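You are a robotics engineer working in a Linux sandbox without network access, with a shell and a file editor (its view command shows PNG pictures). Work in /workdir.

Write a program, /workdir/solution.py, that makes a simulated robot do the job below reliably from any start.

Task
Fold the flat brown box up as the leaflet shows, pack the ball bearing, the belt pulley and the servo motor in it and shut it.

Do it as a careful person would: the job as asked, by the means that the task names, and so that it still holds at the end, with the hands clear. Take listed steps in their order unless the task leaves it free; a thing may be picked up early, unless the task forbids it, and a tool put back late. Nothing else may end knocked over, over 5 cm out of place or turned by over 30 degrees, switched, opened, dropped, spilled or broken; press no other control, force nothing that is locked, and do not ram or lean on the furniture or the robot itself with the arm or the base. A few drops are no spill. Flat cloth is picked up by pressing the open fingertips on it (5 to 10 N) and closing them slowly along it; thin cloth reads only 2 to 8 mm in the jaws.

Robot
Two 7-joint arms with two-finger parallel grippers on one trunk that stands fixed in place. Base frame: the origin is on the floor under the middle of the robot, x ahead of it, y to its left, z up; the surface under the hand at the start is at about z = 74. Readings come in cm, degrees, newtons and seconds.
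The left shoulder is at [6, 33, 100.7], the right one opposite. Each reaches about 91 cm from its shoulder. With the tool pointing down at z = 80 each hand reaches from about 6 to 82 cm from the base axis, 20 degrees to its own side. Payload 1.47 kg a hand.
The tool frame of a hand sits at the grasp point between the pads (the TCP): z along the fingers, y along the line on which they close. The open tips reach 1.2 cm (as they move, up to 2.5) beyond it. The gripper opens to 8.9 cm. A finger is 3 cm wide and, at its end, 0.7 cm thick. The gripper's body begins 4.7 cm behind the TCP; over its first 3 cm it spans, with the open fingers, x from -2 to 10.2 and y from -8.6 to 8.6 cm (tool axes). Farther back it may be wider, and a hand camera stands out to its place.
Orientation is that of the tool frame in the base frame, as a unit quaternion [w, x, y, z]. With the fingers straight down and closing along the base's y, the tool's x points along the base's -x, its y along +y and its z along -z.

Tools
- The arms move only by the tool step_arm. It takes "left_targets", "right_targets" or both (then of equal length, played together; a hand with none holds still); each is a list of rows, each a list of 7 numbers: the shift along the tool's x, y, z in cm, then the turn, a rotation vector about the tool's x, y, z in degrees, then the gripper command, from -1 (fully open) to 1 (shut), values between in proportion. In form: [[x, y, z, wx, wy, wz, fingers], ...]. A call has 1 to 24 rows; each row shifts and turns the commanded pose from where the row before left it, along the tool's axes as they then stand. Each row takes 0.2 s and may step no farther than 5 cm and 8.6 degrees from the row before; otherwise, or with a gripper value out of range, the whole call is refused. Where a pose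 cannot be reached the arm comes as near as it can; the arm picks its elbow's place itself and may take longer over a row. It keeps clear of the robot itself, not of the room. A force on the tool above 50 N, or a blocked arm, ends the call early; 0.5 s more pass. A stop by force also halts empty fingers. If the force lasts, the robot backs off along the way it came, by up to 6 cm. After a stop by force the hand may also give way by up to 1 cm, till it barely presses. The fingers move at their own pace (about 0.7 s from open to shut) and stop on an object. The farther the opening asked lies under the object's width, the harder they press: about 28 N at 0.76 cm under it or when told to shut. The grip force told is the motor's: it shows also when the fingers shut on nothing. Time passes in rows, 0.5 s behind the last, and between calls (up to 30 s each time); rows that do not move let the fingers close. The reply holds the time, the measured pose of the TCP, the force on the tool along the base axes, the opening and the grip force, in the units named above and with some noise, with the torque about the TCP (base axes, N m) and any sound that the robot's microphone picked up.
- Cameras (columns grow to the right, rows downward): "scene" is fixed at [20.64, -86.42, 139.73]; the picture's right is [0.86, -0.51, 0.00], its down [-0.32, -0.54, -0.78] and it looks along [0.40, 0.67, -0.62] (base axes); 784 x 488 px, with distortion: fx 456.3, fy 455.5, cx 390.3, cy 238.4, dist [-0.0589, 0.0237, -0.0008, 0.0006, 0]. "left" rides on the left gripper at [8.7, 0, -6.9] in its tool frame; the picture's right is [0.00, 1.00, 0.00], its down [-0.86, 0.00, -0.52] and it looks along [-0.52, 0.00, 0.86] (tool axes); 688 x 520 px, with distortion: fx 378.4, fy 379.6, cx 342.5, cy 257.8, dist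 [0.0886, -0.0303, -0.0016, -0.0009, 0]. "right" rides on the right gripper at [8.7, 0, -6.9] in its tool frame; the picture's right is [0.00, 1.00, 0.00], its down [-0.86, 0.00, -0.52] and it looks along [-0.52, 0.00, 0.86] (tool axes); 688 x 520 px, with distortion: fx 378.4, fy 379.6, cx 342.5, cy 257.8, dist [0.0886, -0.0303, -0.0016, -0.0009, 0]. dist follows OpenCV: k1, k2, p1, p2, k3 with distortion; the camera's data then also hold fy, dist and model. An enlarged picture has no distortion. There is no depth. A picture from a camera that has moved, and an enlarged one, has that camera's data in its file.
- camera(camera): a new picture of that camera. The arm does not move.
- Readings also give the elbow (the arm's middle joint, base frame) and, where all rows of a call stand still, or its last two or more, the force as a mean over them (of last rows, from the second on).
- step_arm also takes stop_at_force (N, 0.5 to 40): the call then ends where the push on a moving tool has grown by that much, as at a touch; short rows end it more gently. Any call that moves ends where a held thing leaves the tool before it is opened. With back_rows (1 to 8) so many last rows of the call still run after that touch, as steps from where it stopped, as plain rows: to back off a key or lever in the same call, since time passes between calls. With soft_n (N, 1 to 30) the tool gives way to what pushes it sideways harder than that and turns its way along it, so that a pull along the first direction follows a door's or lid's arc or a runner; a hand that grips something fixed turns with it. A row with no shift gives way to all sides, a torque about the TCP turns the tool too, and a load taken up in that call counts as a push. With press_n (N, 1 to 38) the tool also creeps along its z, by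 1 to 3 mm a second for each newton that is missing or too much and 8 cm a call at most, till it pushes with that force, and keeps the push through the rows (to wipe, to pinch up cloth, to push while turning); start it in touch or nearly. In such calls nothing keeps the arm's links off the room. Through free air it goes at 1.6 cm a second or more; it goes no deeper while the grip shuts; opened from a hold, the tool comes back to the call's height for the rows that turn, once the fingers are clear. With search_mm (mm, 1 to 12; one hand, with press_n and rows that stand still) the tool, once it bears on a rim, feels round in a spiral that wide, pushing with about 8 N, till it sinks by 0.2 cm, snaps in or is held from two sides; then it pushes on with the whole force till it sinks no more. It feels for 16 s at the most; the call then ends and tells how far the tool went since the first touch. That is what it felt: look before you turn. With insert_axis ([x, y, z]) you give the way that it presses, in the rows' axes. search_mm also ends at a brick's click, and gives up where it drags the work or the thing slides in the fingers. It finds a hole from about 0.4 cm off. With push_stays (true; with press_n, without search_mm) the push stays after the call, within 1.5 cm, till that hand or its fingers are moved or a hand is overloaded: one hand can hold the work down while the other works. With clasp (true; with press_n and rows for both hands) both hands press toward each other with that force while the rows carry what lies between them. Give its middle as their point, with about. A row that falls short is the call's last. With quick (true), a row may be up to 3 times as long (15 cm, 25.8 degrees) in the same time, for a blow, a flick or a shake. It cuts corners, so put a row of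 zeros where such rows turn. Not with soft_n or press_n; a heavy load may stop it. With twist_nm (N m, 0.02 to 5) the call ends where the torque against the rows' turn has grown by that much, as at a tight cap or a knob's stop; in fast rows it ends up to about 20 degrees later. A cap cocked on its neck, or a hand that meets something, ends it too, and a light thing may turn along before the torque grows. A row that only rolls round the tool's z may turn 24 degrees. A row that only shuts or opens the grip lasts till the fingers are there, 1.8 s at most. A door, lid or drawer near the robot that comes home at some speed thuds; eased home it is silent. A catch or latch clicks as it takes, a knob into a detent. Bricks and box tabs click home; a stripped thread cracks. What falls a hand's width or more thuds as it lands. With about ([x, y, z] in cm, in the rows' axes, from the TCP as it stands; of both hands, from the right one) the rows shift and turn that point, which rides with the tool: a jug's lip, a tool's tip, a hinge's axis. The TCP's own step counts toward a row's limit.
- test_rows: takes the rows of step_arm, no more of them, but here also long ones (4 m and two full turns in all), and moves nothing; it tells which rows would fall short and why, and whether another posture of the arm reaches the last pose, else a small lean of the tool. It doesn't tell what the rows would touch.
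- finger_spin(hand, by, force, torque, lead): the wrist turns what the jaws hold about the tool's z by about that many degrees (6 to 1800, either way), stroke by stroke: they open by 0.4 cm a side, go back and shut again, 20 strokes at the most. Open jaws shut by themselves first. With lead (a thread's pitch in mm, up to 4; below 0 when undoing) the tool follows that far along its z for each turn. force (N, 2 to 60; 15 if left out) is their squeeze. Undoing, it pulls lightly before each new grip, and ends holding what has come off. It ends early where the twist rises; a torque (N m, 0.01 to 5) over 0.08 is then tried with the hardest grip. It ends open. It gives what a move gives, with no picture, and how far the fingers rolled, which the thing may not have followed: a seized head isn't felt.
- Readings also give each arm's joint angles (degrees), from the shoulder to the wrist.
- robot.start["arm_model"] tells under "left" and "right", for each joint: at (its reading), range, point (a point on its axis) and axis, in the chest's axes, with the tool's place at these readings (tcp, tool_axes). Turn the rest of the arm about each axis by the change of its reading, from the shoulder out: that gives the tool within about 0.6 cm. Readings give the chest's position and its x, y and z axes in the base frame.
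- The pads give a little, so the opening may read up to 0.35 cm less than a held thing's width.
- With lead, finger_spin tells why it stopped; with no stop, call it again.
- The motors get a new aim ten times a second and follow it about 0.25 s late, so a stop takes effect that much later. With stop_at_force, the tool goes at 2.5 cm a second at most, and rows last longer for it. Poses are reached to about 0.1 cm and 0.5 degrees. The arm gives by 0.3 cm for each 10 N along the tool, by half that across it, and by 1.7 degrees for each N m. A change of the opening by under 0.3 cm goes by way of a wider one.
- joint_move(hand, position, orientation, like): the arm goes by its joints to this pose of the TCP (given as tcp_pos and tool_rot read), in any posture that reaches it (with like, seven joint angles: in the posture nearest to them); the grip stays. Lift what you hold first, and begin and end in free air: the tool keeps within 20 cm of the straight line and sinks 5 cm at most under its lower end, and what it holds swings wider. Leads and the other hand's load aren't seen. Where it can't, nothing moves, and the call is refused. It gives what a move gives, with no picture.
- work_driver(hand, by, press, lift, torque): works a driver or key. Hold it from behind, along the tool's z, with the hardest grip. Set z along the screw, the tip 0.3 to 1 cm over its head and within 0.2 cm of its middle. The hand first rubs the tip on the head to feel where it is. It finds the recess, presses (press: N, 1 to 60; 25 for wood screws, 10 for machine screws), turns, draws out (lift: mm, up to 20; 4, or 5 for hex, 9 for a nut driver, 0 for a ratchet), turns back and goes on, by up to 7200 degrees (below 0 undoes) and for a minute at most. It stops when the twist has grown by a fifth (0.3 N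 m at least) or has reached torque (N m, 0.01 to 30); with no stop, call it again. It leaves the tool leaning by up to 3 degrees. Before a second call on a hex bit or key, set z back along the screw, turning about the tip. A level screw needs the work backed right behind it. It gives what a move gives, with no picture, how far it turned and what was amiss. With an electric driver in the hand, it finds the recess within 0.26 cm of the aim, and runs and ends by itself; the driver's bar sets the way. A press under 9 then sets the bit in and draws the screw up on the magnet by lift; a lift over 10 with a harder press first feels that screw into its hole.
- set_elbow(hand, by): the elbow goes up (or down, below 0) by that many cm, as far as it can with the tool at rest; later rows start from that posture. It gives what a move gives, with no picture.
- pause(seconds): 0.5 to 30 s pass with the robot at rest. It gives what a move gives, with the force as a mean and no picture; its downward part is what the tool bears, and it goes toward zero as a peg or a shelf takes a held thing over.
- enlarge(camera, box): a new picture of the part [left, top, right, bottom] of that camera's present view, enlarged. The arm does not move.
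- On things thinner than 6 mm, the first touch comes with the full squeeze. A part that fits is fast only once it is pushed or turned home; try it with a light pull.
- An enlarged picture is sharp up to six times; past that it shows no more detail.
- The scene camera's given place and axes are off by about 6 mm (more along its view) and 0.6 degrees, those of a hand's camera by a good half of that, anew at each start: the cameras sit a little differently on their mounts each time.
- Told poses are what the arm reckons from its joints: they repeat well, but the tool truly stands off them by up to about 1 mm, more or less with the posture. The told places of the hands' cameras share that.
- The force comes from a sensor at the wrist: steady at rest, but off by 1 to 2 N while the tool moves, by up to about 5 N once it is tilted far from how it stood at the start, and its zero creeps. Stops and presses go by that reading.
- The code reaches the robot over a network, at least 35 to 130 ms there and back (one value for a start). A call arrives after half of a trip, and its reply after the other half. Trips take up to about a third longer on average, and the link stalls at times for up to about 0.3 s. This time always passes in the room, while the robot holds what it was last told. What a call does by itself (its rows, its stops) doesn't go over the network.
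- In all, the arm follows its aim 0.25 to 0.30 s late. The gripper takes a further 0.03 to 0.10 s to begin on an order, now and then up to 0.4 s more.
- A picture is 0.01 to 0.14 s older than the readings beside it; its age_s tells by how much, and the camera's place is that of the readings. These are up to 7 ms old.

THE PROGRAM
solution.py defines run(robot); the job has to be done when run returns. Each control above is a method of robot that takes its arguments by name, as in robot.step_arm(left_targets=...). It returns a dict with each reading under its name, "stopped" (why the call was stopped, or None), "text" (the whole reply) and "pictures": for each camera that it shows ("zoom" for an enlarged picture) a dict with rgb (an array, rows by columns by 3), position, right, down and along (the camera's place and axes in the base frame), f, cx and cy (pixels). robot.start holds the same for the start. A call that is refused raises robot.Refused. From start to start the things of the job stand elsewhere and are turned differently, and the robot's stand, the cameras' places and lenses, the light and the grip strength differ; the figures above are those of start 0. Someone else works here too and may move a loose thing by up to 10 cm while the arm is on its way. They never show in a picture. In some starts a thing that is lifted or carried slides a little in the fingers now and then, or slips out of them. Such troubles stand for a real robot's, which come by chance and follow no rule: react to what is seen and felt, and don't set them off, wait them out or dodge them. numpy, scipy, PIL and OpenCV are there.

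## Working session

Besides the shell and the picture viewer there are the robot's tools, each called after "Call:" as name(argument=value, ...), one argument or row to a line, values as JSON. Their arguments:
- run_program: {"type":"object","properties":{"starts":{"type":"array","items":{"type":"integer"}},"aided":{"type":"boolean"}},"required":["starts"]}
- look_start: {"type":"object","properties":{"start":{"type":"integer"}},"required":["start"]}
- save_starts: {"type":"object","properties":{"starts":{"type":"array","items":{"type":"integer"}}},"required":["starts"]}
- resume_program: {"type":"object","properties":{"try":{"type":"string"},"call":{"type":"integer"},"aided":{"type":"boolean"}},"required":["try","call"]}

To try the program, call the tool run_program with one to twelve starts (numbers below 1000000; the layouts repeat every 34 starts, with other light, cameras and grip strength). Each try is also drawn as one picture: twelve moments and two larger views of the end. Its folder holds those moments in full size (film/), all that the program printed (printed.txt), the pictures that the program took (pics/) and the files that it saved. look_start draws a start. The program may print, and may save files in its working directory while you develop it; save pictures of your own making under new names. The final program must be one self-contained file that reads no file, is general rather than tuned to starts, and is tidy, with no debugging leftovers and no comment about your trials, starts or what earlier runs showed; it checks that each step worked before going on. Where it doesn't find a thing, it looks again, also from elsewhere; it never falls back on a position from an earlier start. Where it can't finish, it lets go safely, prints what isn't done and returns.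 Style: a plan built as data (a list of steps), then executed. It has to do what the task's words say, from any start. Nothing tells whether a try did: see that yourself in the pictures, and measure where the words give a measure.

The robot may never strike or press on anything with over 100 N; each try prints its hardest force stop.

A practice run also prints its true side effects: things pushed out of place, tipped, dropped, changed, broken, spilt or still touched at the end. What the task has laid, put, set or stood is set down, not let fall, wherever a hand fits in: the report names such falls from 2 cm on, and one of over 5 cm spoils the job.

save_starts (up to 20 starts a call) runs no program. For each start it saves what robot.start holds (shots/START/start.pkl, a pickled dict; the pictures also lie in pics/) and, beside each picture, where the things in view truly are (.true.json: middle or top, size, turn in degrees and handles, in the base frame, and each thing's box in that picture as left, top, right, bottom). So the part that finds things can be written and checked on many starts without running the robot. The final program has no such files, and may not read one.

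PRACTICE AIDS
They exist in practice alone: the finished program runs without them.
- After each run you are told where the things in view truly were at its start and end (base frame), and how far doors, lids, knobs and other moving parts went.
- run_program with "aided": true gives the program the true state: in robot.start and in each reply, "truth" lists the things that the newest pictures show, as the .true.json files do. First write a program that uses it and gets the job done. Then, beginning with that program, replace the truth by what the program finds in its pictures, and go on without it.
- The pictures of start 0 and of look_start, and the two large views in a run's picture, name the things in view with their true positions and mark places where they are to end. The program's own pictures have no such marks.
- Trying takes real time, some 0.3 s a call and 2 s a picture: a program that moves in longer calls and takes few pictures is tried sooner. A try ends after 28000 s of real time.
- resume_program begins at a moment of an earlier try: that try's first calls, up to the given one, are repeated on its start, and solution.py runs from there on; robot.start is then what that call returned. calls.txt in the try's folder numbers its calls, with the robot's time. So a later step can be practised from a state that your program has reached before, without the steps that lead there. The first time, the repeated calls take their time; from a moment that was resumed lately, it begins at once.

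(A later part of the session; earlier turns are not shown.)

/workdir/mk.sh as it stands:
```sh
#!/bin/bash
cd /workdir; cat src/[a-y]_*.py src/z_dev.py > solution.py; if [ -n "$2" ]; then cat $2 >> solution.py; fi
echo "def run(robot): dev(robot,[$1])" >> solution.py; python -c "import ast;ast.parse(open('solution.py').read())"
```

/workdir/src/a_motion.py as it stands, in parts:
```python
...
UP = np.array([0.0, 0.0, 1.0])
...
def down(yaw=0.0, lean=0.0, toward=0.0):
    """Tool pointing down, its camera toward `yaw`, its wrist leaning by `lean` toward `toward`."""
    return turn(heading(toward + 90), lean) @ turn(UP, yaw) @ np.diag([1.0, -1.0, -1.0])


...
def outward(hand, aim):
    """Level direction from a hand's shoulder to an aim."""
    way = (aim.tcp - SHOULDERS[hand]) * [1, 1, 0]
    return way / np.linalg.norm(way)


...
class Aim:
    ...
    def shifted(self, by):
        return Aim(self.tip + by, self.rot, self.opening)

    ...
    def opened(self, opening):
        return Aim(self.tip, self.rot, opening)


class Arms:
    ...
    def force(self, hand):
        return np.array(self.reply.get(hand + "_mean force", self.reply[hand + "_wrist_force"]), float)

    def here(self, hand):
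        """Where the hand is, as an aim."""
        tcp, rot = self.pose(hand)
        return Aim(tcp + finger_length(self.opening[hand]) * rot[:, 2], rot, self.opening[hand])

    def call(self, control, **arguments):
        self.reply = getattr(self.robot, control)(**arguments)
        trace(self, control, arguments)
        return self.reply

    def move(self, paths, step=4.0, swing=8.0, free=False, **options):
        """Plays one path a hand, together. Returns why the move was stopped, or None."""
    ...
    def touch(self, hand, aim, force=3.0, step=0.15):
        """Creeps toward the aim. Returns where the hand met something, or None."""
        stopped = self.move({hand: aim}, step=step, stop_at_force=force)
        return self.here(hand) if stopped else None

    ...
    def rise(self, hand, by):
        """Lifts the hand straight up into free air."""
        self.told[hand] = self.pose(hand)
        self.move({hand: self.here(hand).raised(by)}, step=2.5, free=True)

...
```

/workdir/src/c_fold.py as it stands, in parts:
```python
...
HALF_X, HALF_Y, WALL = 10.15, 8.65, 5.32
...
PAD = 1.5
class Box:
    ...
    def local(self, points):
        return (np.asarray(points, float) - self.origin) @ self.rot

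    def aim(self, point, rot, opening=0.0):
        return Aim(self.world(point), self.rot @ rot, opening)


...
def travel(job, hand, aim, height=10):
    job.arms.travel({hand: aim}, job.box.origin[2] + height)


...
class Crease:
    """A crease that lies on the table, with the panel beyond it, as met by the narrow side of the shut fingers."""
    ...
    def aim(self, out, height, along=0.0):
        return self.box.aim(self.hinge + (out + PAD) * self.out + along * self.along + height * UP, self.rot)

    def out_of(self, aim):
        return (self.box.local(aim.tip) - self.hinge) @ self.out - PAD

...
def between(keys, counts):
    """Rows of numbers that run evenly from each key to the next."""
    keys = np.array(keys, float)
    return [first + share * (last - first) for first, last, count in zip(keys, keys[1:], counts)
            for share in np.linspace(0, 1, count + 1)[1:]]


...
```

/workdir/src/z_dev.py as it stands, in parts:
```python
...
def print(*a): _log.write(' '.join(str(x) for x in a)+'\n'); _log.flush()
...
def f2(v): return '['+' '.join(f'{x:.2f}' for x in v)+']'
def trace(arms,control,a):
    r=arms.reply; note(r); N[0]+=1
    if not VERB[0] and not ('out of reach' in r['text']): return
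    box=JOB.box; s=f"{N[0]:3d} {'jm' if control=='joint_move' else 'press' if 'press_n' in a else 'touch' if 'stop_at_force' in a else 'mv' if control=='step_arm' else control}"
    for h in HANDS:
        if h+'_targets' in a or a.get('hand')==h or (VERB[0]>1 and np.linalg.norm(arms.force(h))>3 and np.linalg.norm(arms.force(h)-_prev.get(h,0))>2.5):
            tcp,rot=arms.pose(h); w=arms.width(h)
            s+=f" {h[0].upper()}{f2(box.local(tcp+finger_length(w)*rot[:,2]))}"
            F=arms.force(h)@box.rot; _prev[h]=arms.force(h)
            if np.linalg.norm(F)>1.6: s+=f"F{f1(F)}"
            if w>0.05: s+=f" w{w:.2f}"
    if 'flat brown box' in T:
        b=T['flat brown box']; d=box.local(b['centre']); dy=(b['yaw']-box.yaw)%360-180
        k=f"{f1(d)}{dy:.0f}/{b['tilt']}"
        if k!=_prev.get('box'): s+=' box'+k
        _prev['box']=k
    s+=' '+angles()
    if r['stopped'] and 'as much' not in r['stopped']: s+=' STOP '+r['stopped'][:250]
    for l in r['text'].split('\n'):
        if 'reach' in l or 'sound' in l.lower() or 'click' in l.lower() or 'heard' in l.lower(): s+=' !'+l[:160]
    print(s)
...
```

Call:
resume_program(
  try="031_start4",
  call=77,
  aided=true,
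)

```text
start 4: the program ran to its end; ended at 228 s after 12 calls; force stops 0; side effects: spares box is still touched; spares box inner is still touched; picture: runs/033_start4/film.png
truly, at the start (base frame, cm): flat brown box middle [57.1, -11.5, 74.1], turned 176.0 degrees; ball bearing middle [64.2, 15.6, 74.9], turned -74.0 degrees; flat brown box inside top [57.1, -11.7, 74.3], turned 176.0 degrees; belt pulley middle [65.1, 25.3, 74.9], turned 76.0 degrees; servo motor middle [56.3, 15.7, 74.9], turned 77.0 degrees; flat brown box back wall middle [56.2, -22.8, 74.1], turned to -0.0 degrees (shut 90.0, open 0.0); flat brown box right back ear middle [43.5, -21.7, 74.1], turned to 0.0 degrees (shut 90.0, open 0.0); flat brown box right side middle [44.3, -10.5, 74.1], turned to 0.0 degrees (shut 90.0, open 0.0); flat brown box lid middle [55.4, -33.6, 74.1], turned to 0.0 degrees (shut 90.0, open 0.0); flat brown box right lid wing middle [43.6, -33.0, 74.1], turned to 0.0 degrees (shut 90.0, open 0.0); flat brown box left back ear middle [69.0, -23.7, 74.1], turned to 0.0 degrees (shut 90.0, open 0.0); flat brown box front wall middle [57.9, -0.2, 74.1], turned to -0.0 degrees (shut 90.0, open 0.0); flat brown box right front ear middle [45.2, 0.7, 74.1], turned to -0.0 degrees (shut 90.0, open 0.0); flat brown box left side middle [69.9, -12.5, 74.1], turned to 0.0 degrees (shut 90.0, open 0.0); flat brown box wall top middle [58.2, 2.8, 74.1], turned to -0.0 degrees (shut 90.0, open 0.0); flat brown box left lid wing middle [67.1, -34.8, 74.1], turned to 0.0 degrees (shut 90.0, open 0.0)
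truly, at the end (base frame, cm): flat brown box middle [53.1, -16.3, 74.1], turned 179.0 degrees; ball bearing middle [64.2, 15.6, 74.9], turned -74.0 degrees; flat brown box inside top [53.1, -16.4, 74.3], turned 179.0 degrees; belt pulley middle [65.1, 25.3, 74.9], turned 76.0 degrees; servo motor middle [56.3, 15.7, 74.9], turned 77.0 degrees; flat brown box inner wall middle [53.1, -10.1, 80.1], turned to 76.3 degrees (shut 90.0, open 0.0); flat brown box wall top middle [53.2, -7.4, 79.8], turned to 16.1 degrees (shut 90.0, open 0.0); flat brown box front wall middle [53.2, -7.5, 76.8], turned to 86.9 degrees (shut 90.0, open 0.0); flat brown box back wall middle [52.9, -27.6, 74.1], turned to 0.1 degrees (shut 90.0, open 0.0); flat brown box right back ear middle [45.0, -25.0, 77.4], turned to 79.6 degrees (shut 90.0, open 0.0); flat brown box left back ear middle [60.9, -25.2, 77.4], turned to 79.3 degrees (shut 90.0, open 0.0); flat brown box right front ear middle [45.1, -8.9, 77.4], turned to 110.6 degrees (shut 90.0, open 0.0); flat brown box left front ear middle [61.3, -9.2, 77.4], turned to 114.0 degrees (shut 90.0, open 0.0); flat brown box right side middle [42.3, -16.2, 76.7], turned to 76.8 degrees (shut 90.0, open 0.0); flat brown box left side middle [63.8, -16.4, 76.7], turned to 76.3 degrees (shut 90.0, open 0.0); flat brown box lid middle [52.8, -38.4, 74.2], turned to -0.1 degrees (shut 90.0, open 0.0)
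truly, parts that move: flat brown box back wall turns from 90 (shut) to 0 (open) degrees: -0 at the start, -0 to 0.1 on the way, 0.1 at the end; flat brown box right back ear turns from 90 (shut) to 0 (open) degrees: 0 at the start, 0 to 79.7 on the way, 79.6 at the end; flat brown box right side turns from 90 (shut) to 0 (open) degrees: 0 at the start, 0 to 76.8 on the way, 76.8 at the end; flat brown box lid turns from 90 (shut) to 0 (open) degrees: 0 at the start, -0.1 to 0 on the way, -0.1 at the end; flat brown box right lid wing turns from 90 (shut) to 0 (open) degrees: 0 at the start, 0 to 0 on the way, 0 at the end; flat brown box left back ear turns from 90 (shut) to 0 (open) degrees: 0 at the start, 0 to 79.4 on the way, 79.3 at the end; flat brown box front wall turns from 90 (shut) to 0 (open) degrees: -0 at the start, -0.1 to 89.2 on the way, 86.9 at the end; flat brown box right front ear turns from 90 (shut) to 0 (open) degrees: -0 at the start, -0 to 112.7 on the way, 110.6 at the end
```

```bash
cd /workdir && ./lg
```

```text
/workdir/runs/033_start4/
Sf=72 Sn=73 Eff=80 Efn=80 Ebf=79 Ebn=80 WT=4 IW=21
== front1 t= 204.1
  1 mv L[0.00 21.07 0.41] R[-0.00 -3.00 0.34]F[2.2 -4.0 18.7] box[0.0 0.0 0.1]0/0 
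  2 mv L[-0.02 20.14 2.17]F[-1.0 3.9 1.3] FW=2 WT=8 IW=31
  3 mv L[0.03 18.02 4.49]F[-1.4 3.9 1.3] FW=9 WT=15 IW=45
  4 mv L[0.01 15.42 6.05]F[-1.1 4.5 1.8] box[0.0 0.0 0.1]-1/0 FW=21 WT=18 IW=58
  5 mv L[-0.01 12.58 7.03]F[-1.7 3.6 2.7] FW=40 IW=70
  6 mv L[0.01 9.11 7.29]F[-1.6 1.5 3.9] Sf=71 Eff=81 Efn=81 FW=67 IW=72
  7 mv L[0.00 7.64 6.91]F[-3.3 0.0 10.1] Sn=72 Eff=100 Efn=97 FW=80 WT=17
  8 mv L[-0.01 6.82 6.52]F[-3.0 -4.1 16.8] Sf=74 Sn=74 Eff=111 Efn=109 FW=87 WT=16
  9 mv L[-0.01 6.57 6.35]F[-5.3 -5.4 24.6] box[0.1 0.0 0.1]-1/0 Sf=75 Sn=76 Eff=116 Efn=113 FW=89 IW=73
 10 pause Eff=115 Efn=112 FW=88 IW=74
[-5.62 -4.75 24.55]
 11 pause Sf=76 Eff=114 Efn=111 IW=75
[-6.09 -3.61 24.9 ]
 12 pause L[0.04 6.84 6.30]F[-6.4 -2.7 25.1] Sn=77 FW=87 IW=76
[-6.38 -2.71 25.15]
END Sf=76 Sn=77 Eff=114 Efn=111 Ebf=79 Ebn=80 FW=87 WT=16 IW=76
```

```bash
cd /workdir && cat > dev/x.py <<'E'
def front1(job, push=10.5):
    arms, box = job.arms, job.box
    hand='left'
    crease = Crease(box, [0, 13.96], 90, 5.74, 90)
    outside = crease.length + 0.8
    travel(job, hand, crease.aim(outside, 0.6), 0)
    touched = arms.touch(hand, crease.aim(outside, -0.4))
    table = touched.tip[2] - job.box.origin[2] if touched else -0.2
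    arms.move({hand: [crease.aim(outside, table + 0.3), crease.aim(outside, table + 0.1)]})
    touched = arms.touch(hand, crease.aim(crease.length - 0.8, table + 0.1), force=4, step=0.1)
    crease.hinge += (crease.out_of(touched) - crease.length) * crease.out
    edge = crease.length
    out = job.box.rot @ crease.out
    sunk = table - 0.1 - 0.02 * push * out @ outward(hand, touched)
    bite = push / 25
    arms.move({hand: [crease.aim(edge, sunk)] + [crease.aim(edge - bite, sunk)] * 3})
    bite += np.clip((push - arms.force(hand) @ out) / 15, 0, 0.8)
    arms.move({hand: [crease.aim(edge - bite, sunk)] * 3})
    for a0,a1 in ((0,12),(12,24),(24,36),(36,48),(48,60)):
        path=[crease.aim((edge-bite)*np.cos(a), sunk+(edge-bite)*np.sin(a)) for a in np.radians(np.linspace(a0,a1,4)[1:])]
        arms.move({hand: path+path[-1:]*2})
        a=np.radians(a1); F=arms.force(hand); N_=F@(out*np.cos(a)+UP*np.sin(a)); Ft=F@(out*np.sin(a)-UP*np.cos(a))
        print('  N %.1f Ft %.1f bite %.2f'%(N_,Ft,bite))
        bite+=np.clip((push-N_)/20,-0.3,0.3)
    high = arms.here(hand).tip[2] - job.box.origin[2]
    arms.move({hand: [crease.aim(outside + 0.3, high), crease.aim(outside + 0.3, 0.3)]}, step=1.0, free=True)
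E
./mk.sh "(front1,)" dev/x.py
```

```text
(no output)
```

Call:
resume_program(
  try="028_start4",
  call=69,
  aided=true,
)

```text
start 4: the program ran to its end; ended at 209 s after 12 calls; force stops 0; side effects: spares box is still touched; picture: runs/034_start4/film.png
truly, at the start (base frame, cm): flat brown box middle [57.1, -11.5, 74.1], turned 176.0 degrees; ball bearing middle [64.2, 15.6, 74.9], turned -74.0 degrees; flat brown box inside top [57.1, -11.7, 74.3], turned 176.0 degrees; belt pulley middle [65.1, 25.3, 74.9], turned 76.0 degrees; servo motor middle [56.3, 15.7, 74.9], turned 77.0 degrees; flat brown box back wall middle [56.2, -22.8, 74.1], turned to -0.0 degrees (shut 90.0, open 0.0); flat brown box right back ear middle [43.5, -21.7, 74.1], turned to 0.0 degrees (shut 90.0, open 0.0); flat brown box right side middle [44.3, -10.5, 74.1], turned to 0.0 degrees (shut 90.0, open 0.0); flat brown box lid middle [55.4, -33.6, 74.1], turned to 0.0 degrees (shut 90.0, open 0.0); flat brown box right lid wing middle [43.6, -33.0, 74.1], turned to 0.0 degrees (shut 90.0, open 0.0); flat brown box left back ear middle [69.0, -23.7, 74.1], turned to 0.0 degrees (shut 90.0, open 0.0); flat brown box front wall middle [57.9, -0.2, 74.1], turned to -0.0 degrees (shut 90.0, open 0.0); flat brown box right front ear middle [45.2, 0.7, 74.1], turned to -0.0 degrees (shut 90.0, open 0.0); flat brown box left side middle [69.9, -12.5, 74.1], turned to 0.0 degrees (shut 90.0, open 0.0); flat brown box wall top middle [58.2, 2.8, 74.1], turned to -0.0 degrees (shut 90.0, open 0.0); flat brown box left lid wing middle [67.1, -34.8, 74.1], turned to 0.0 degrees (shut 90.0, open 0.0)
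truly, at the end (base frame, cm): flat brown box middle [53.0, -16.2, 74.1], turned 180.0 degrees; ball bearing middle [64.2, 15.6, 74.9], turned -74.0 degrees; flat brown box inside top [53.0, -16.4, 74.3], turned 180.0 degrees; belt pulley middle [65.1, 25.3, 74.9], turned 76.0 degrees; servo motor middle [56.3, 15.7, 74.9], turned 77.0 degrees; flat brown box inner wall middle [53.1, 0.9, 75.1], turned to 4.5 degrees (shut 90.0, open 0.0); flat brown box back wall middle [53.0, -27.5, 74.1], turned to 0.1 degrees (shut 90.0, open 0.0); flat brown box wall top middle [53.1, -1.9, 74.2], turned to 13.6 degrees (shut 90.0, open 0.0); flat brown box right back ear middle [44.8, -25.0, 77.5], turned to 79.6 degrees (shut 90.0, open 0.0); flat brown box left back ear middle [61.2, -25.1, 77.6], turned to 79.3 degrees (shut 90.0, open 0.0); flat brown box front wall middle [53.1, -4.9, 74.1], turned to -0.0 degrees (shut 90.0, open 0.0); flat brown box right side middle [42.1, -16.1, 76.7], turned to 73.3 degrees (shut 90.0, open 0.0); flat brown box left side middle [64.0, -16.3, 76.7], turned to 71.7 degrees (shut 90.0, open 0.0); flat brown box right front ear middle [44.9, -7.3, 77.5], turned to 79.8 degrees (shut 90.0, open 0.0); flat brown box left front ear middle [61.3, -7.4, 77.6], turned to 79.5 degrees (shut 90.0, open 0.0); flat brown box lid middle [52.9, -38.3, 74.2], turned to -0.1 degrees (shut 90.0, open 0.0)
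truly, parts that move: flat brown box back wall turns from 90 (shut) to 0 (open) degrees: -0 at the start, -0 to 0.1 on the way, 0.1 at the end; flat brown box right back ear turns from 90 (shut) to 0 (open) degrees: 0 at the start, 0 to 79.7 on the way, 79.6 at the end; flat brown box right side turns from 90 (shut) to 0 (open) degrees: 0 at the start, 0 to 73.3 on the way, 73.3 at the end; flat brown box lid turns from 90 (shut) to 0 (open) degrees: 0 at the start, -0.1 to 0 on the way, -0.1 at the end; flat brown box right lid wing turns from 90 (shut) to 0 (open) degrees: 0 at the start, 0 to 0 on the way, 0 at the end; flat brown box left back ear turns from 90 (shut) to 0 (open) degrees: 0 at the start, 0 to 79.4 on the way, 79.3 at the end; flat brown box front wall turns from 90 (shut) to 0 (open) degrees: -0 at the start, -0.1 to 4.4 on the way, -0 at the end; flat brown box right front ear turns from 90 (shut) to 0 (open) degrees: -0 at the start, -0 to 79.8 on the way, 79.8 at the end
```

```bash
cd /workdir && ./lg
```

```text
/workdir/runs/034_start4/
Sf=72 Sn=73 Eff=80 Efn=80 Ebf=79 Ebn=80
== front1 t= 188.3
  1 mv L[0.00 22.04 0.56] R[-0.01 -3.00 0.36]F[2.0 -0.6 19.7] box[0.0 0.0 0.1]0/0 
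  2 touch L[-0.07 21.97 0.06] 
  3 mv L[0.06 22.00 0.17] 
  4 touch L[0.06 21.32 0.17] 
  5 mv L[0.03 21.32 0.12]F[-1.0 6.2 2.6] 
  6 mv L[0.03 21.30 0.12]F[-0.9 9.5 3.0] 
  7 mv L[0.05 21.22 0.85]F[-0.1 9.5 0.3] box[0.0 -0.1 0.1]0/0 FW=2 WT=2 IW=1
  N 9.4 Ft 1.6 bite 0.71
  8 mv L[0.07 21.01 1.94]F[-0.5 11.1 1.2] FW=4 WT=6 IW=5
  N 10.7 Ft 3.4 bite 0.76
  9 mv L[0.10 20.62 2.87]F[-0.8 12.8 2.7] R[-0.02 -3.18 0.36]F[0.7 -3.6 20.9] box[0.0 -0.2 0.1]0/0 WT=11 IW=10
  N 12.0 Ft 5.4 bite 0.76
 10 mv L[0.14 19.69 3.92]F[-1.0 10.8 4.3] FW=0 WT=25 IW=18
  N 10.4 Ft 5.1 bite 0.68
 11 mv L[0.13 18.69 4.83]F[-2.6 10.3 8.6] WT=38 IW=20
  N 12.6 Ft 4.6 bite 0.69
 12 mv L[-0.01 22.35 0.28] WT=14 IW=4
END Sf=72 Sn=73 Eff=80 Efn=80 Ebf=79 Ebn=80 WT=14 IW=4
```

```bash
cd /workdir && cat > dev/x.py <<'E'
def pinch_far(job):
    arms, box = job.arms, job.box
    arms.rise("right", 9)
    at=lambda o: box.aim([HALF_X, -2, 2.2], down(-90), o)
    travel(job,"right",at(5).shifted(box.rot@[0.7,0,0]))
    arms.move({"right":[at(0)]*5})
def front2(job):
    arms, box = job.arms, job.box
    def at(x,y,z,w,lean,yaw=90):
        rot=down(yaw,lean,yaw+90)
        return box.aim([x,y+PAD*np.sin(np.radians(yaw)),z]-rot[:,1]*w/2,rot,w)
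    W=8.6
    def xa(lean,xb=-10.0): return xb+W*np.cos(np.radians(lean))
    keys=[(-4.9,20.5,0.3,0,0,90),(-4.9,19.4,0.6,0,0,90),(-4.9,18.2,2.7,0,0,90),(-4.9,16.0,5.2,W,0,90),(-4.9,12.3,7.4,W,20,90),(-4.9,7.0,8.2,W,28,90),
          (xa(28),7.0,8.2,W,28,90),(xa(25),5.4,7.3,W,25,90),(xa(21),4.5,6.3,W,21,90),(xa(17),4.3,5.4,W,17,90),(xa(14),4.4,4.7,W,14,90)]
    counts=[2,3,5,5,6,3,3,3,3,2]
    travel(job,"left",at(*keys[0]),0)
    for a,b,n in zip(keys,keys[1:],counts):
        arms.move({"left":[at(*r) for r in between([a,b],[n])]+[at(*b)]*2})
E
./mk.sh "(pinch_far,),(front2,)" dev/x.py
```

```text
(no output)
```

Call:
resume_program(
  try="034_start4",
  call=81,
  aided=true,
)

```text
start 4: the program ran to its end; ended at 236 s after 14 calls; force stops 0; side effects: spares box inner is still touched; spares box right side is still touched; spares box left side is still touched; picture: runs/035_start4/film.png
truly, at the start (base frame, cm): flat brown box middle [57.1, -11.5, 74.1], turned 176.0 degrees; ball bearing middle [64.2, 15.6, 74.9], turned -74.0 degrees; flat brown box inside top [57.1, -11.7, 74.3], turned 176.0 degrees; belt pulley middle [65.1, 25.3, 74.9], turned 76.0 degrees; servo motor middle [56.3, 15.7, 74.9], turned 77.0 degrees; flat brown box back wall middle [56.2, -22.8, 74.1], turned to -0.0 degrees (shut 90.0, open 0.0); flat brown box right back ear middle [43.5, -21.7, 74.1], turned to 0.0 degrees (shut 90.0, open 0.0); flat brown box right side middle [44.3, -10.5, 74.1], turned to 0.0 degrees (shut 90.0, open 0.0); flat brown box lid middle [55.4, -33.6, 74.1], turned to 0.0 degrees (shut 90.0, open 0.0); flat brown box right lid wing middle [43.6, -33.0, 74.1], turned to 0.0 degrees (shut 90.0, open 0.0); flat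 brown box left back ear middle [69.0, -23.7, 74.1], turned to 0.0 degrees (shut 90.0, open 0.0); flat brown box front wall middle [57.9, -0.2, 74.1], turned to -0.0 degrees (shut 90.0, open 0.0); flat brown box right front ear middle [45.2, 0.7, 74.1], turned to -0.0 degrees (shut 90.0, open 0.0); flat brown box left side middle [69.9, -12.5, 74.1], turned to 0.0 degrees (shut 90.0, open 0.0); flat brown box wall top middle [58.2, 2.8, 74.1], turned to -0.0 degrees (shut 90.0, open 0.0); flat brown box left lid wing middle [67.1, -34.8, 74.1], turned to 0.0 degrees (shut 90.0, open 0.0)
truly, at the end (base frame, cm): flat brown box middle [53.1, -16.3, 74.1], turned 180.0 degrees; ball bearing middle [64.2, 15.6, 74.9], turned -74.0 degrees; flat brown box inside top [53.1, -16.5, 74.3], turned 180.0 degrees; servo motor middle [56.3, 15.7, 74.9], turned 77.0 degrees; flat brown box left side middle [63.3, -16.3, 76.8], turned to 90.2 degrees (shut 90.0, open 0.0); flat brown box right front ear middle [46.0, -8.0, 76.7], turned to 89.4 degrees (shut 90.0, open 0.0); flat brown box inner wall middle [53.1, -10.3, 79.3], turned to 14.7 degrees (shut 90.0, open 0.0); flat brown box wall top middle [53.1, -7.4, 79.5], turned to 86.6 degrees (shut 90.0, open 0.0); flat brown box right side middle [43.0, -16.3, 76.8], turned to 91.6 degrees (shut 90.0, open 0.0); flat brown box front wall middle [53.1, -7.4, 76.8], turned to 83.4 degrees (shut 90.0, open 0.0); flat brown box left back ear middle [60.4, -25.2, 76.8], turned to 79.3 degrees (shut 90.0, open 0.0); flat brown box left front ear middle [60.3, -8.0, 76.8], turned to 89.3 degrees (shut 90.0, open 0.0); flat brown box back wall middle [53.1, -27.7, 74.1], turned to 0.0 degrees (shut 90.0, open 0.0); flat brown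 box right back ear middle [45.9, -25.2, 76.7], turned to 79.5 degrees (shut 90.0, open 0.0); flat brown box left lid wing middle [64.9, -38.8, 74.2], turned to 0.0 degrees (shut 90.0, open 0.0); flat brown box lid middle [53.1, -38.5, 74.1], turned to -0.0 degrees (shut 90.0, open 0.0)
truly, parts that move: flat brown box back wall turns from 90 (shut) to 0 (open) degrees: -0 at the start, -0 to 0.1 on the way, 0 at the end; flat brown box right back ear turns from 90 (shut) to 0 (open) degrees: 0 at the start, 0 to 79.7 on the way, 79.5 at the end; flat brown box right side turns from 90 (shut) to 0 (open) degrees: 0 at the start, 0 to 91.6 on the way, 91.6 at the end; flat brown box lid turns from 90 (shut) to 0 (open) degrees: 0 at the start, -0.1 to 0 on the way, -0 at the end; flat brown box right lid wing turns from 90 (shut) to 0 (open) degrees: 0 at the start, 0 to 0 on the way, 0 at the end; flat brown box left back ear turns from 90 (shut) to 0 (open) degrees: 0 at the start, 0 to 79.4 on the way, 79.3 at the end; flat brown box front wall turns from 90 (shut) to 0 (open) degrees: -0 at the start, -0.1 to 83.4 on the way, 83.4 at the end; flat brown box right front ear turns from 90 (shut) to 0 (open) degrees: -0 at the start, -0 to 89.4 on the way, 89.4 at the end
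```

```bash
cd /workdir && ./lg
```

```text
/workdir/runs/035_start4/
Sf=72 Sn=73 Eff=80 Efn=80 Ebf=79 Ebn=80 WT=14 IW=4
== pinch_far t= 209.3
  1 mv R[-0.59 -2.76 8.19] box[0.0 0.0 0.2]0/0 
  2 mv R[10.87 -1.91 2.15] w4.99 
  3 mv R[10.15 -1.97 2.30]F[-0.1 0.2 2.1] w0.29 Sf=90
== front2 t= 216.1
  4 mv L[-4.89 22.02 0.32] box[0.0 0.0 0.1]0/0 
  5 mv L[-4.96 21.09 0.50]F[-1.0 3.3 1.1] R[10.23 -2.17 2.28]F[0.9 -2.1 2.8] w0.32 box[0.1 -0.2 0.1]0/0 IW=5
  6 mv L[-4.97 19.99 2.60]F[-1.1 4.2 1.3] box[0.1 -0.3 0.1]0/0 FW=2 WT=26 IW=12
  7 mv L[-9.04 17.62 5.18]F[2.5 3.0 0.4] w8.64 R[10.04 -2.13 2.27]F[-1.9 -3.3 4.2] w0.36 box[-0.2 -0.6 0.1]3/0 Sf=89 FW=14 WT=33 IW=15
  8 mv L[-8.89 13.95 5.92]F[0.3 4.1 0.3] w8.64 box[-0.3 -0.6 0.1]3/0 Eff=82 FW=29 WT=48 IW=18
  9 mv L[-8.67 8.49 6.28]F[0.5 2.5 1.5] w8.68 box[-0.2 -0.6 0.1]2/0 Eff=88 FW=64 WT=59 IW=16
 10 mv L[-6.25 8.47 6.21]F[-3.5 2.2 2.1] w8.56 R[10.25 -2.14 2.29]F[2.2 -2.1 2.1] w0.32 box[0.1 -0.2 0.1]0/0 Sf=90 Sn=90 Efn=88 FW=67 WT=61
 11 mv L[-6.20 6.91 5.54]F[-3.0 1.6 2.4] w8.47 box[0.1 -0.1 0.1]0/0 Eff=89 Efn=89 FW=76 WT=68
 12 mv L[-6.03 5.96 4.91]F[-3.1 1.5 3.2] w8.71 Sn=89 FW=82 WT=74 IW=15
 13 mv L[-5.98 5.75 4.38]F[-2.9 1.8 3.9] w8.76 Sn=88 FW=83 WT=82
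 14 mv L[-5.80 5.73 4.24]F[-2.6 1.4 8.4] w8.80 Sn=92 WT=87
END Sf=90 Sn=92 Eff=89 Efn=89 Ebf=79 Ebn=80 FW=83 WT=87 IW=15
```

```bash
cd /workdir && cat > dev/x.py <<'E'
def front3(job):
    arms, box = job.arms, job.box
    def at(x,y,z,w,lean,yaw=90):
        rot=down(yaw,lean,yaw+90)
        return box.aim([x,y+PAD*np.sin(np.radians(yaw)),z]-rot[:,1]*w/2,rot,w)
    W=8.6
    keys=[(-1.65,4.4,4.7,W,14,90),(-1.5,4.4,4.0,W,10,90),(-5,4.4,4.0,W,5,90),(-5,4.7,4.0,W,5,45),(-4,5,4.0,W,5,0),(-4,5.1,4.0,4.2,5,0),(-4,5.8,2.6,3.3,0,0),(-4,6.6,1.6,2.5,0,0),(-4,7.5,1.3,1.5,0,0),(-4,8.3,1.3,0,0,0)]
    counts=[2,3,6,6,6,3,3,3,3]
    for a,b,n in zip(keys,keys[1:],counts):
        arms.move({"left":[at(*r) for r in between([a,b],[n])]+[at(*b)]*2})
    arms.call('pause',seconds=1)
    arms.move({"left":[at(-4,6.8,1.3,3,0,0)]*4+[at(-4,6.8,9,3,0,0)]})
    print(arms.reply['text'])
E
./mk.sh "(front3,)" dev/x.py
```

```text
(no output)
```

Call:
resume_program(
  try="035_start4",
  call=95,
  aided=true,
)

```text
start 4: the program ran to its end; ended at 257 s after 11 calls; force stops 0; side effects: spares box left side is still touched; picture: runs/036_start4/film.png
truly, at the start (base frame, cm): flat brown box middle [57.1, -11.5, 74.1], turned 176.0 degrees; ball bearing middle [64.2, 15.6, 74.9], turned -74.0 degrees; flat brown box inside top [57.1, -11.7, 74.3], turned 176.0 degrees; belt pulley middle [65.1, 25.3, 74.9], turned 76.0 degrees; servo motor middle [56.3, 15.7, 74.9], turned 77.0 degrees; flat brown box back wall middle [56.2, -22.8, 74.1], turned to -0.0 degrees (shut 90.0, open 0.0); flat brown box right back ear middle [43.5, -21.7, 74.1], turned to 0.0 degrees (shut 90.0, open 0.0); flat brown box right side middle [44.3, -10.5, 74.1], turned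 to 0.0 degrees (shut 90.0, open 0.0); flat brown box lid middle [55.4, -33.6, 74.1], turned to 0.0 degrees (shut 90.0, open 0.0); flat brown box right lid wing middle [43.6, -33.0, 74.1], turned to 0.0 degrees (shut 90.0, open 0.0); flat brown box left back ear middle [69.0, -23.7, 74.1], turned to 0.0 degrees (shut 90.0, open 0.0); flat brown box front wall middle [57.9, -0.2, 74.1], turned to -0.0 degrees (shut 90.0, open 0.0); flat brown box right front ear middle [45.2, 0.7, 74.1], turned to -0.0 degrees (shut 90.0, open 0.0); flat brown box left side middle [69.9, -12.5, 74.1], turned to 0.0 degrees (shut 90.0, open 0.0); flat brown box wall top middle [58.2, 2.8, 74.1], turned to -0.0 degrees (shut 90.0, open 0.0); flat brown box left lid wing middle [67.1, -34.8, 74.1], turned to 0.0 degrees (shut 90.0, open 0.0)
truly, at the end (base frame, cm): flat brown box middle [52.8, -16.2, 74.2], turned -180.0 degrees; flat brown box inside top [52.8, -16.3, 74.3], turned -180.0 degrees; servo motor middle [56.3, 15.7, 74.9], turned 77.0 degrees; flat brown box left side middle [63.0, -16.1, 76.8], turned to 89.7 degrees (shut 90.0, open 0.0); flat brown box inner wall middle [52.8, -6.5, 80.4], turned to 38.6 degrees (shut 90.0, open 0.0); flat brown box left back ear middle [60.2, -25.0, 76.8], turned to 79.2 degrees (shut 90.0, open 0.0); flat brown box right front ear middle [44.6, -7.4, 77.5], turned to 79.9 degrees (shut 90.0, open 0.0); flat brown box front wall middle [52.8, -5.8, 76.2], turned to 50.6 degrees (shut 90.0, open 0.0); flat brown box left front ear middle [60.0, -7.6, 76.8], turned to 87.0 degrees (shut 90.0, open 0.0); flat brown box right side middle [41.9, -16.3, 76.7], turned to 73.4 degrees (shut 90.0, open 0.0); flat brown box back wall middle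 [52.9, -27.5, 74.2], turned to -0.0 degrees (shut 90.0, open 0.0); flat brown box right back ear middle [44.8, -25.1, 77.5], turned to 79.3 degrees (shut 90.0, open 0.0); flat brown box left lid wing middle [64.8, -38.6, 74.2], turned to 0.7 degrees (shut 90.0, open 0.0); flat brown box lid middle [53.0, -38.3, 74.1], turned to 0.0 degrees (shut 90.0, open 0.0); box leaflet middle [88.2, -16.7, 87.3], turned -91.0 degrees; flat brown box right lid wing middle [41.3, -38.7, 74.2], turned to 0.1 degrees (shut 90.0, open 0.0)
truly, parts that move: flat brown box back wall turns from 90 (shut) to 0 (open) degrees: -0 at the start, -0 to 0.1 on the way, -0 at the end; flat brown box right back ear turns from 90 (shut) to 0 (open) degrees: 0 at the start, 0 to 79.6 on the way, 79.3 at the end; flat brown box right side turns from 90 (shut) to 0 (open) degrees: 0 at the start, 0 to 91.7 on the way, 73.4 at the end; flat brown box lid turns from 90 (shut) to 0 (open) degrees: 0 at the start, -0.1 to 0 on the way, 0 at the end; flat brown box right lid wing turns from 90 (shut) to 0 (open) degrees: 0 at the start, 0 to 0.1 on the way, 0.1 at the end; flat brown box left back ear turns from 90 (shut) to 0 (open) degrees: 0 at the start, 0 to 79.3 on the way, 79.2 at the end; flat brown box front wall turns from 90 (shut) to 0 (open) degrees: -0 at the start, -0 to 90.3 on the way, 50.6 at the end; flat brown box right front ear turns from 90 (shut) to 0 (open) degrees: -0 at the start, -0 to 90.2 on the way, 79.9 at the end
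```

```bash
cd /workdir && ./lg | cut -c1-260
```

```text
/workdir/runs/036_start4/
Sf=90 Sn=92 Eff=89 Efn=89 Ebf=79 Ebn=80 FW=83 WT=87 IW=15
== front3 t= 236.2
  1 mv L[-5.81 5.81 3.99]F[-8.5 5.5 18.1] w8.83 R[10.15 -2.01 2.29]F[3.2 -2.0 1.6] w0.29 box[0.0 0.0 0.1]0/0 FW=84 WT=90 IW=23
  2 mv L[-6.45 5.86 4.59]F[-0.2 1.0 4.5] w8.76 box[-0.2 0.1 0.2]1/0 Sn=89 FW=83 WT=88 IW=14 STOP stopped in row 4 (left hand): the held thing left the tool; the commanded pose is now the measured one
  3 mv L[-7.56 8.52 4.40]F[3.6 -1.0 10.1] w8.88 R[9.74 -1.69 2.28]F[-3.9 -0.7 1.8] w0.32 box[-0.4 0.1 0.1]1/0 Sf=91 Sn=90 Eff=92 Ebn=79 FW=86 WT=92 IW=20
  4 mv L[-4.10 9.10 3.66]F[-2.7 -0.2 5.3] w8.68 box[-0.2 0.2 0.1]0/0 Sf=90 Eff=89 WT=93 IW=18
  5 mv L[-4.05 7.24 3.81]F[-2.2 2.5 6.3] w4.49 box[-0.2 0.1 0.1]0/0 FW=87 WT=92 IW=25
  6 mv L[-4.02 7.38 3.08]F[-4.0 4.6 13.8] w3.64 R[9.99 -1.84 2.26]F[2.6 -1.9 0.2] w0.32 box[-0.1 0.1 0.2]0/0 Eff=90 Efn=90 FW=90 WT=98 IW=46
  7 mv L[-3.99 7.72 1.78]F[-0.3 1.3 10.8] w2.83 box[-0.2 0.2 0.2]0/0 WT=97 IW=56 STOP stopped in row 5 (left hand): the held thing left the tool; the commanded pose is now the measured one
  8 mv L[-3.95 7.99 1.75]F[-1.1 -1.7 7.6] w2.21 box[-0.2 0.2 0.1]0/0 FW=89 WT=93 IW=68
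  9 mv L[-3.94 8.04 1.74]F[-1.9 -0.5 9.3] w2.16 IW=69
 10 pause Sn=89 WT=92 IW=70
 11 mv L[-3.98 8.38 8.97] w2.95 box[-0.3 0.1 0.2]0/0 Sn=73 Eff=87 Efn=80 FW=51 WT=56 IW=39 Wf=1
time: 257.0
left_tcp_pos: [49.12, -7.93, 85.43]
left_tool_rot: [-0.002, 1.0, 0.002, -0.001]
left_wrist_force: [0.0, 0.0, 0.4]
left_wrist_torque: [-0.01, 0.02, 0.01]
left_width: 2.95
left_finger_force: 0.0
left_joint angles: [32.9, 31.1, 13.0, 94.3, -8.1, 55.7, 48.8]
left_elbow: [21.71, 21.42, 123.19]
right_tcp_pos: [63.03, -18.07, 78.74]
right_tool_rot: [0.001, 0.71, -0.705, 0.0]
right_wrist_force: [0.3, -0.4, 0.1]
right_wrist_torque: [0.01, 0.1, -0.01]
right_width: 0.29
right_finger_force: 24.9
right_joint angles: [20.0, 35.7, -6.2, 98.1, 4.9, 46.6, 101.2]
right_elbow: [26.19, -26.19, 121.39]
left joints allow a turn about the tool's z of: [250.0, -140.0]
chest position: [0.0, 0.0, 100.69]
chest axes: [[1.0, 0.0, 0.0], [0.0, 1.0, 0.0], [0.0, 0.0, 1.0]]
END Sf=90 Sn=73 Eff=87 Efn=80 Ebf=79 Ebn=79 FW=51 WT=56 IW=39 Wf=1
```

```bash
cd /workdir && python - <<'E'
s=open('src/z_dev.py').read()
s=s.replace('''if w>0.05: s+=f" w{w:.2f}"''','''if w>0.05: s+=f" w{w:.2f}"+(f"/{r[h+'_finger_force']:.0f}N" if r[h+'_finger_force']>1 else '')''')
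s=s.replace("s+=' STOP '+r['stopped'][:250]","s+=' STOP '+r['stopped'].split(';')[0][:110]")
open('src/z_dev.py','w').write(s)
E
cat > dev/x.py <<'E'
def front4(job):
    arms, box = job.arms, job.box
    arms.opening['left']=0
    def at(y,z,lean=0): return box.aim([-4,y,z],down(0,lean,90),0)
    arms.call('pause',seconds=0.5)
    arms.move({"left":[at(7.9,1.3)]*3})
    arms.move({"left":[at(7.9,1.7)]*3})
    arms.move({"left":[at(7.9,2.0)]*3})
    arms.move({"left":[at(8.0,2.0,6)]*3})
    arms.move({"left":[at(8.1,2.0,12)]*3})
    arms.move({"left":[at(8.2,2.0,0)]*3})
    arms.move({"left":[at(8.2,2.0,0).opened(3)]*4+[at(8.2,9,0).opened(3)]})
E
./mk.sh "(front4,)" dev/x.py
```

```text
(no output)
```

Call:
resume_program(
  try="036_start4",
  call=104,
  aided=true,
)

```text
start 4: the program ran to its end; ended at 266 s after 8 calls; force stops 0; side effects: spares box left side is still touched; picture: runs/037_start4/film.png
truly, at the start (base frame, cm): flat brown box middle [57.1, -11.5, 74.1], turned 176.0 degrees; ball bearing middle [64.2, 15.6, 74.9], turned -74.0 degrees; flat brown box inside top [57.1, -11.7, 74.3], turned 176.0 degrees; belt pulley middle [65.1, 25.3, 74.9], turned 76.0 degrees; servo motor middle [56.3, 15.7, 74.9], turned 77.0 degrees; flat brown box back wall middle [56.2, -22.8, 74.1], turned to -0.0 degrees (shut 90.0, open 0.0); flat brown box right back ear middle [43.5, -21.7, 74.1], turned to 0.0 degrees (shut 90.0, open 0.0); flat brown box right side middle [44.3, -10.5, 74.1], turned to 0.0 degrees (shut 90.0, open 0.0); flat brown box lid middle [55.4, -33.6, 74.1], turned to 0.0 degrees (shut 90.0, open 0.0); flat brown box right lid wing middle [43.6, -33.0, 74.1], turned to 0.0 degrees (shut 90.0,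 open 0.0); flat brown box left back ear middle [69.0, -23.7, 74.1], turned to 0.0 degrees (shut 90.0, open 0.0); flat brown box front wall middle [57.9, -0.2, 74.1], turned to -0.0 degrees (shut 90.0, open 0.0); flat brown box right front ear middle [45.2, 0.7, 74.1], turned to -0.0 degrees (shut 90.0, open 0.0); flat brown box left side middle [69.9, -12.5, 74.1], turned to 0.0 degrees (shut 90.0, open 0.0); flat brown box wall top middle [58.2, 2.8, 74.1], turned to -0.0 degrees (shut 90.0, open 0.0); flat brown box left lid wing middle [67.1, -34.8, 74.1], turned to 0.0 degrees (shut 90.0, open 0.0)
truly, at the end (base frame, cm): flat brown box middle [52.8, -16.2, 74.2], turned -180.0 degrees; flat brown box inside top [52.8, -16.3, 74.3], turned -180.0 degrees; servo motor middle [56.3, 15.7, 74.9], turned 77.0 degrees; flat brown box left side middle [63.0, -16.1, 76.8], turned to 89.7 degrees (shut 90.0, open 0.0); flat brown box wall top middle [52.8, -7.8, 79.5], turned to 77.9 degrees (shut 90.0, open 0.0); flat brown box left back ear middle [60.2, -25.0, 76.8], turned to 79.2 degrees (shut 90.0, open 0.0); flat brown box right front ear middle [45.5, -7.9, 76.9], turned to 89.6 degrees (shut 90.0, open 0.0); flat brown box inner wall middle [52.8, -8.2, 77.0], turned to 101.1 degrees (shut 90.0, open 0.0); flat brown box front wall middle [52.8, -7.5, 76.8], turned to 89.6 degrees (shut 90.0, open 0.0); flat brown box left front ear middle [60.0, -7.8, 76.8], turned to 89.6 degrees (shut 90.0, open 0.0); flat brown box right side middle [42.6, -16.2, 76.8], turned to 88.6 degrees (shut 90.0, open 0.0); flat brown box back wall middle [52.9, -27.5, 74.2], turned to -0.2 degrees (shut 90.0, open 0.0); flat brown box right back ear middle [45.6, -25.1, 76.9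], turned to 79.3 degrees (shut 90.0, open 0.0); flat brown box left lid wing middle [64.8, -38.5, 74.2], turned to 0.0 degrees (shut 90.0, open 0.0); flat brown box lid middle [53.0, -38.3, 74.2], turned to 0.1 degrees (shut 90.0, open 0.0); box leaflet middle [88.2, -16.7, 87.3], turned -91.0 degrees
truly, parts that move: flat brown box back wall turns from 90 (shut) to 0 (open) degrees: -0 at the start, -0.9 to -0 on the way, -0.2 at the end; flat brown box right back ear turns from 90 (shut) to 0 (open) degrees: 0 at the start, 0 to 79.5 on the way, 79.3 at the end; flat brown box right side turns from 90 (shut) to 0 (open) degrees: 0 at the start, 0 to 91.7 on the way, 88.6 at the end; flat brown box lid turns from 90 (shut) to 0 (open) degrees: 0 at the start, -0.2 to 0.1 on the way, 0.1 at the end; flat brown box right lid wing turns from 90 (shut) to 0 (open) degrees: 0 at the start, 0 to 0 on the way, 0 at the end; flat brown box left back ear turns from 90 (shut) to 0 (open) degrees: 0 at the start, 0 to 79.3 on the way, 79.2 at the end; flat brown box front wall turns from 90 (shut) to 0 (open) degrees: -0 at the start, -0 to 90.3 on the way, 89.6 at the end; flat brown box right front ear turns from 90 (shut) to 0 (open) degrees: -0 at the start, -0 to 90.2 on the way, 89.6 at the end
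```

```bash
cd /workdir && ./lg | cut -c1-260
```

```text
/workdir/runs/037_start4/
Sf=90 Sn=90 Eff=90 Efn=90 Ebf=79 Ebn=79 FW=89 WT=93 IW=69
== front4 t= 252.9
  1 pause L[-3.70 7.87 1.76]F[-2.1 -0.3 9.3] w2.16/24N box[0.0 0.0 0.1]0/0 WT=92 IW=70
  2 mv L[-3.69 7.89 1.75]F[-0.5 0.4 15.1] w2.16/23N Sn=89
  3 mv L[-3.73 7.93 1.75]F[2.1 -2.5 8.3] w2.11/24N box[0.0 0.1 0.1]0/0 WT=91 IW=71
  4 mv L[-3.83 7.95 1.75]F[2.6 -2.7 4.1] w2.11/24N box[-0.1 0.1 0.1]0/0 IW=72
  5 mv L[-3.83 8.21 1.80]F[2.0 -2.2 4.7] w1.63/27N WT=77 IW=92
  6 mv L[-3.84 8.31 1.80]F[3.4 -5.0 4.2] w1.48/28N R[10.01 -1.86 2.39]F[-3.1 2.7 3.0] w0.32/25N box[-0.1 0.1 0.2]0/1 Sn=88 WT=72 IW=101 BW=-1
  7 mv L[-3.83 8.33 1.83]F[1.6 -1.3 5.4] w1.27/23N box[-0.1 0.1 0.1]0/0 Sf=89 FW=90 WT=70 IW=104 BW=0
  8 mv L[-4.01 8.47 8.47] w2.95 box[-0.1 -0.1 0.2]0/0 Sf=90 Sn=89 WT=78 IW=101
END Sf=90 Sn=89 Eff=90 Efn=90 Ebf=79 Ebn=79 FW=90 WT=78 IW=101
```

```bash
cd /workdir && cat runs/037_start4/calls.txt | tail -9; cat > dev/x.py <<'E'
def front5(job):
    arms, box = job.arms, job.box
    def at(y,z,o=0,x=0): return box.aim([x,y,z],down(0),o)
    def full():
        for k in ('front wall','wall top','inner wall'):
            if k in T: print('   ',k,T[k]['now'],f2(box.local(T[k]['centre'])),T[k].get('size'))
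        print('   ',[k for k in arms.reply if not k.startswith(('left','right'))])
    full()
    arms.move({"left":[at(8.3,8)]*3+[at(8.3,6.3)]})
    arms.touch("left",at(8.3,4.5))
    z=box.local(arms.here('left').tip)[2]
    for d in (0.3,0.6,0.9):
        arms.move({"left":[at(8.3,z-d)]*3}); full()
    arms.move({"left":[at(8.3,7)]*3}); full()
    arms.move({"left":[at(8.3,7,3)]*3+[at(8.3,1.0,3)]}); full()
    arms.move({"left":[at(8.3,1.0,0)]*5}); full()
    arms.move({"left":[at(8.3,1.0,3)]*3+[at(8.3,8,3)]}); full()
    arms.move({"left":[box.aim([0,8,9],down(-90),0)]*3},free=True)
    from PIL import Image
    r=arms.call('camera',camera='left'); Image.fromarray(r['pictures']['left']['rgb']).save('l.png')
E
./mk.sh "(front5,)" dev/x.py
```

```text
104 252.9 s step_arm
105 253.9 s pause
106 255.2 s step_arm
107 256.4 s step_arm
108 257.6 s step_arm
109 259.4 s step_arm
110 261.2 s step_arm
111 262.6 s step_arm
112 265.4 s step_arm
```

Call:
resume_program(
  try="037_start4",
  call=112,
  aided=true,
)

```text
start 4: the program crashed; ended at 284 s after 11 calls; force stops 0; side effects: spares box left side is still touched; picture: runs/038_start4/film.png
truly, at the start (base frame, cm): flat brown box middle [57.1, -11.5, 74.1], turned 176.0 degrees; ball bearing middle [64.2, 15.6, 74.9], turned -74.0 degrees; flat brown box inside top [57.1, -11.7, 74.3], turned 176.0 degrees; belt pulley middle [65.1, 25.3, 74.9], turned 76.0 degrees; servo motor middle [56.3, 15.7, 74.9], turned 77.0 degrees; flat brown box back wall middle [56.2, -22.8, 74.1], turned to -0.0 degrees (shut 90.0, open 0.0); flat brown box right back ear middle [43.5, -21.7, 74.1], turned to 0.0 degrees (shut 90.0, open 0.0); flat brown box right side middle [44.3, -10.5,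 74.1], turned to 0.0 degrees (shut 90.0, open 0.0); flat brown box lid middle [55.4, -33.6, 74.1], turned to 0.0 degrees (shut 90.0, open 0.0); flat brown box right lid wing middle [43.6, -33.0, 74.1], turned to 0.0 degrees (shut 90.0, open 0.0); flat brown box left back ear middle [69.0, -23.7, 74.1], turned to 0.0 degrees (shut 90.0, open 0.0); flat brown box front wall middle [57.9, -0.2, 74.1], turned to -0.0 degrees (shut 90.0, open 0.0); flat brown box right front ear middle [45.2, 0.7, 74.1], turned to -0.0 degrees (shut 90.0, open 0.0); flat brown box left side middle [69.9, -12.5, 74.1], turned to 0.0 degrees (shut 90.0, open 0.0); flat brown box wall top middle [58.2, 2.8, 74.1], turned to -0.0 degrees (shut 90.0, open 0.0); flat brown box left lid wing middle [67.1, -34.8, 74.1], turned to 0.0 degrees (shut 90.0, open 0.0)
truly, at the end (base frame, cm): flat brown box middle [52.9, -16.1, 74.2], turned -180.0 degrees; ball bearing middle [64.2, 15.6, 74.9], turned -74.0 degrees; flat brown box inside top [52.9, -16.3, 74.3], turned -180.0 degrees; flat brown box left side middle [63.0, -16.1, 76.8], turned to 89.8 degrees (shut 90.0, open 0.0); flat brown box wall top middle [52.8, -7.8, 79.5], turned to 82.1 degrees (shut 90.0, open 0.0); flat brown box left back ear middle [60.2, -25.0, 76.8], turned to 79.2 degrees (shut 90.0, open 0.0); flat brown box inner wall middle [52.8, -8.2, 76.9], turned to 97.1 degrees (shut 90.0, open 0.0); flat brown box front wall middle [52.8, -7.5, 76.8], turned to 89.5 degrees (shut 90.0, open 0.0); flat brown box left front ear middle [60.0, -7.8, 76.8], turned to 89.6 degrees (shut 90.0, open 0.0); flat brown box right front ear middle [45.5, -7.8, 76.9], turned to 89.6 degrees (shut 90.0, open 0.0); flat brown box back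 wall middle [52.9, -27.5, 74.2], turned to -0.2 degrees (shut 90.0, open 0.0); flat brown box right side middle [42.7, -16.2, 76.8], turned to 88.8 degrees (shut 90.0, open 0.0); flat brown box right back ear middle [45.6, -25.1, 76.9], turned to 79.3 degrees (shut 90.0, open 0.0); flat brown box left lid wing middle [64.8, -38.5, 74.2], turned to 0.0 degrees (shut 90.0, open 0.0); flat brown box lid middle [53.0, -38.3, 74.2], turned to 0.1 degrees (shut 90.0, open 0.0); box leaflet middle [88.2, -16.7, 87.3], turned -91.0 degrees
truly, parts that move: flat brown box back wall turns from 90 (shut) to 0 (open) degrees: -0 at the start, -0.9 to -0 on the way, -0.2 at the end; flat brown box right back ear turns from 90 (shut) to 0 (open) degrees: 0 at the start, 0 to 79.4 on the way, 79.3 at the end; flat brown box right side turns from 90 (shut) to 0 (open) degrees: 0 at the start, 0 to 89.7 on the way, 88.8 at the end; flat brown box lid turns from 90 (shut) to 0 (open) degrees: 0 at the start, -0.2 to 0.2 on the way, 0.1 at the end; flat brown box right lid wing turns from 90 (shut) to 0 (open) degrees: 0 at the start, 0 to 0.1 on the way, 0.1 at the end; flat brown box left back ear turns from 90 (shut) to 0 (open) degrees: 0 at the start, 0 to 79.3 on the way, 79.2 at the end; flat brown box front wall turns from 90 (shut) to 0 (open) degrees: -0 at the start, -0 to 90.5 on the way, 89.5 at the end; flat brown box right front ear turns from 90 (shut) to 0 (open) degrees: -0 at the start, -0 to 89.6 on the way, 89.6 at the end
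Traceback (most recent call last):
  File "solution.py", line 457, in run
    def run(robot): dev(robot,[(front5,)])
                    ~~~^^^^^^^^^^^^^^^^^^^
  File "solution.py", line 434, in dev
    try: f(job,*a)
         ~^^^^^^^^
  File "solution.py", line 456, in front5
    r=arms.call('camera',camera='left'); Image.fromarray(r['pictures']['left']['rgb']).save('l.png')
  File "solution.py", line 96, in call
    trace(self, control, arguments)
    ~~~~~^^^^^^^^^^^^^^^^^^^^^^^^^^
  File "solution.py", line 408, in trace
    if h+'_targets' in a or a.get('hand')==h or (VERB[0]>1 and np.linalg.norm(arms.force(h))>3 and np.linalg.norm(arms.force(h)-_prev.get(h,0))>2.5):
                                                                              ~~~~~~~~~~^^^
  File "solution.py", line 87, in force
    return np.array(self.reply.get(hand + "_mean force", self.reply[hand + "_wrist_force"]), float)
                                                         ~~~~~~~~~~^^^^^^^^^^^^^^^^^^^^^^^
KeyError: 'left_wrist_force'
```

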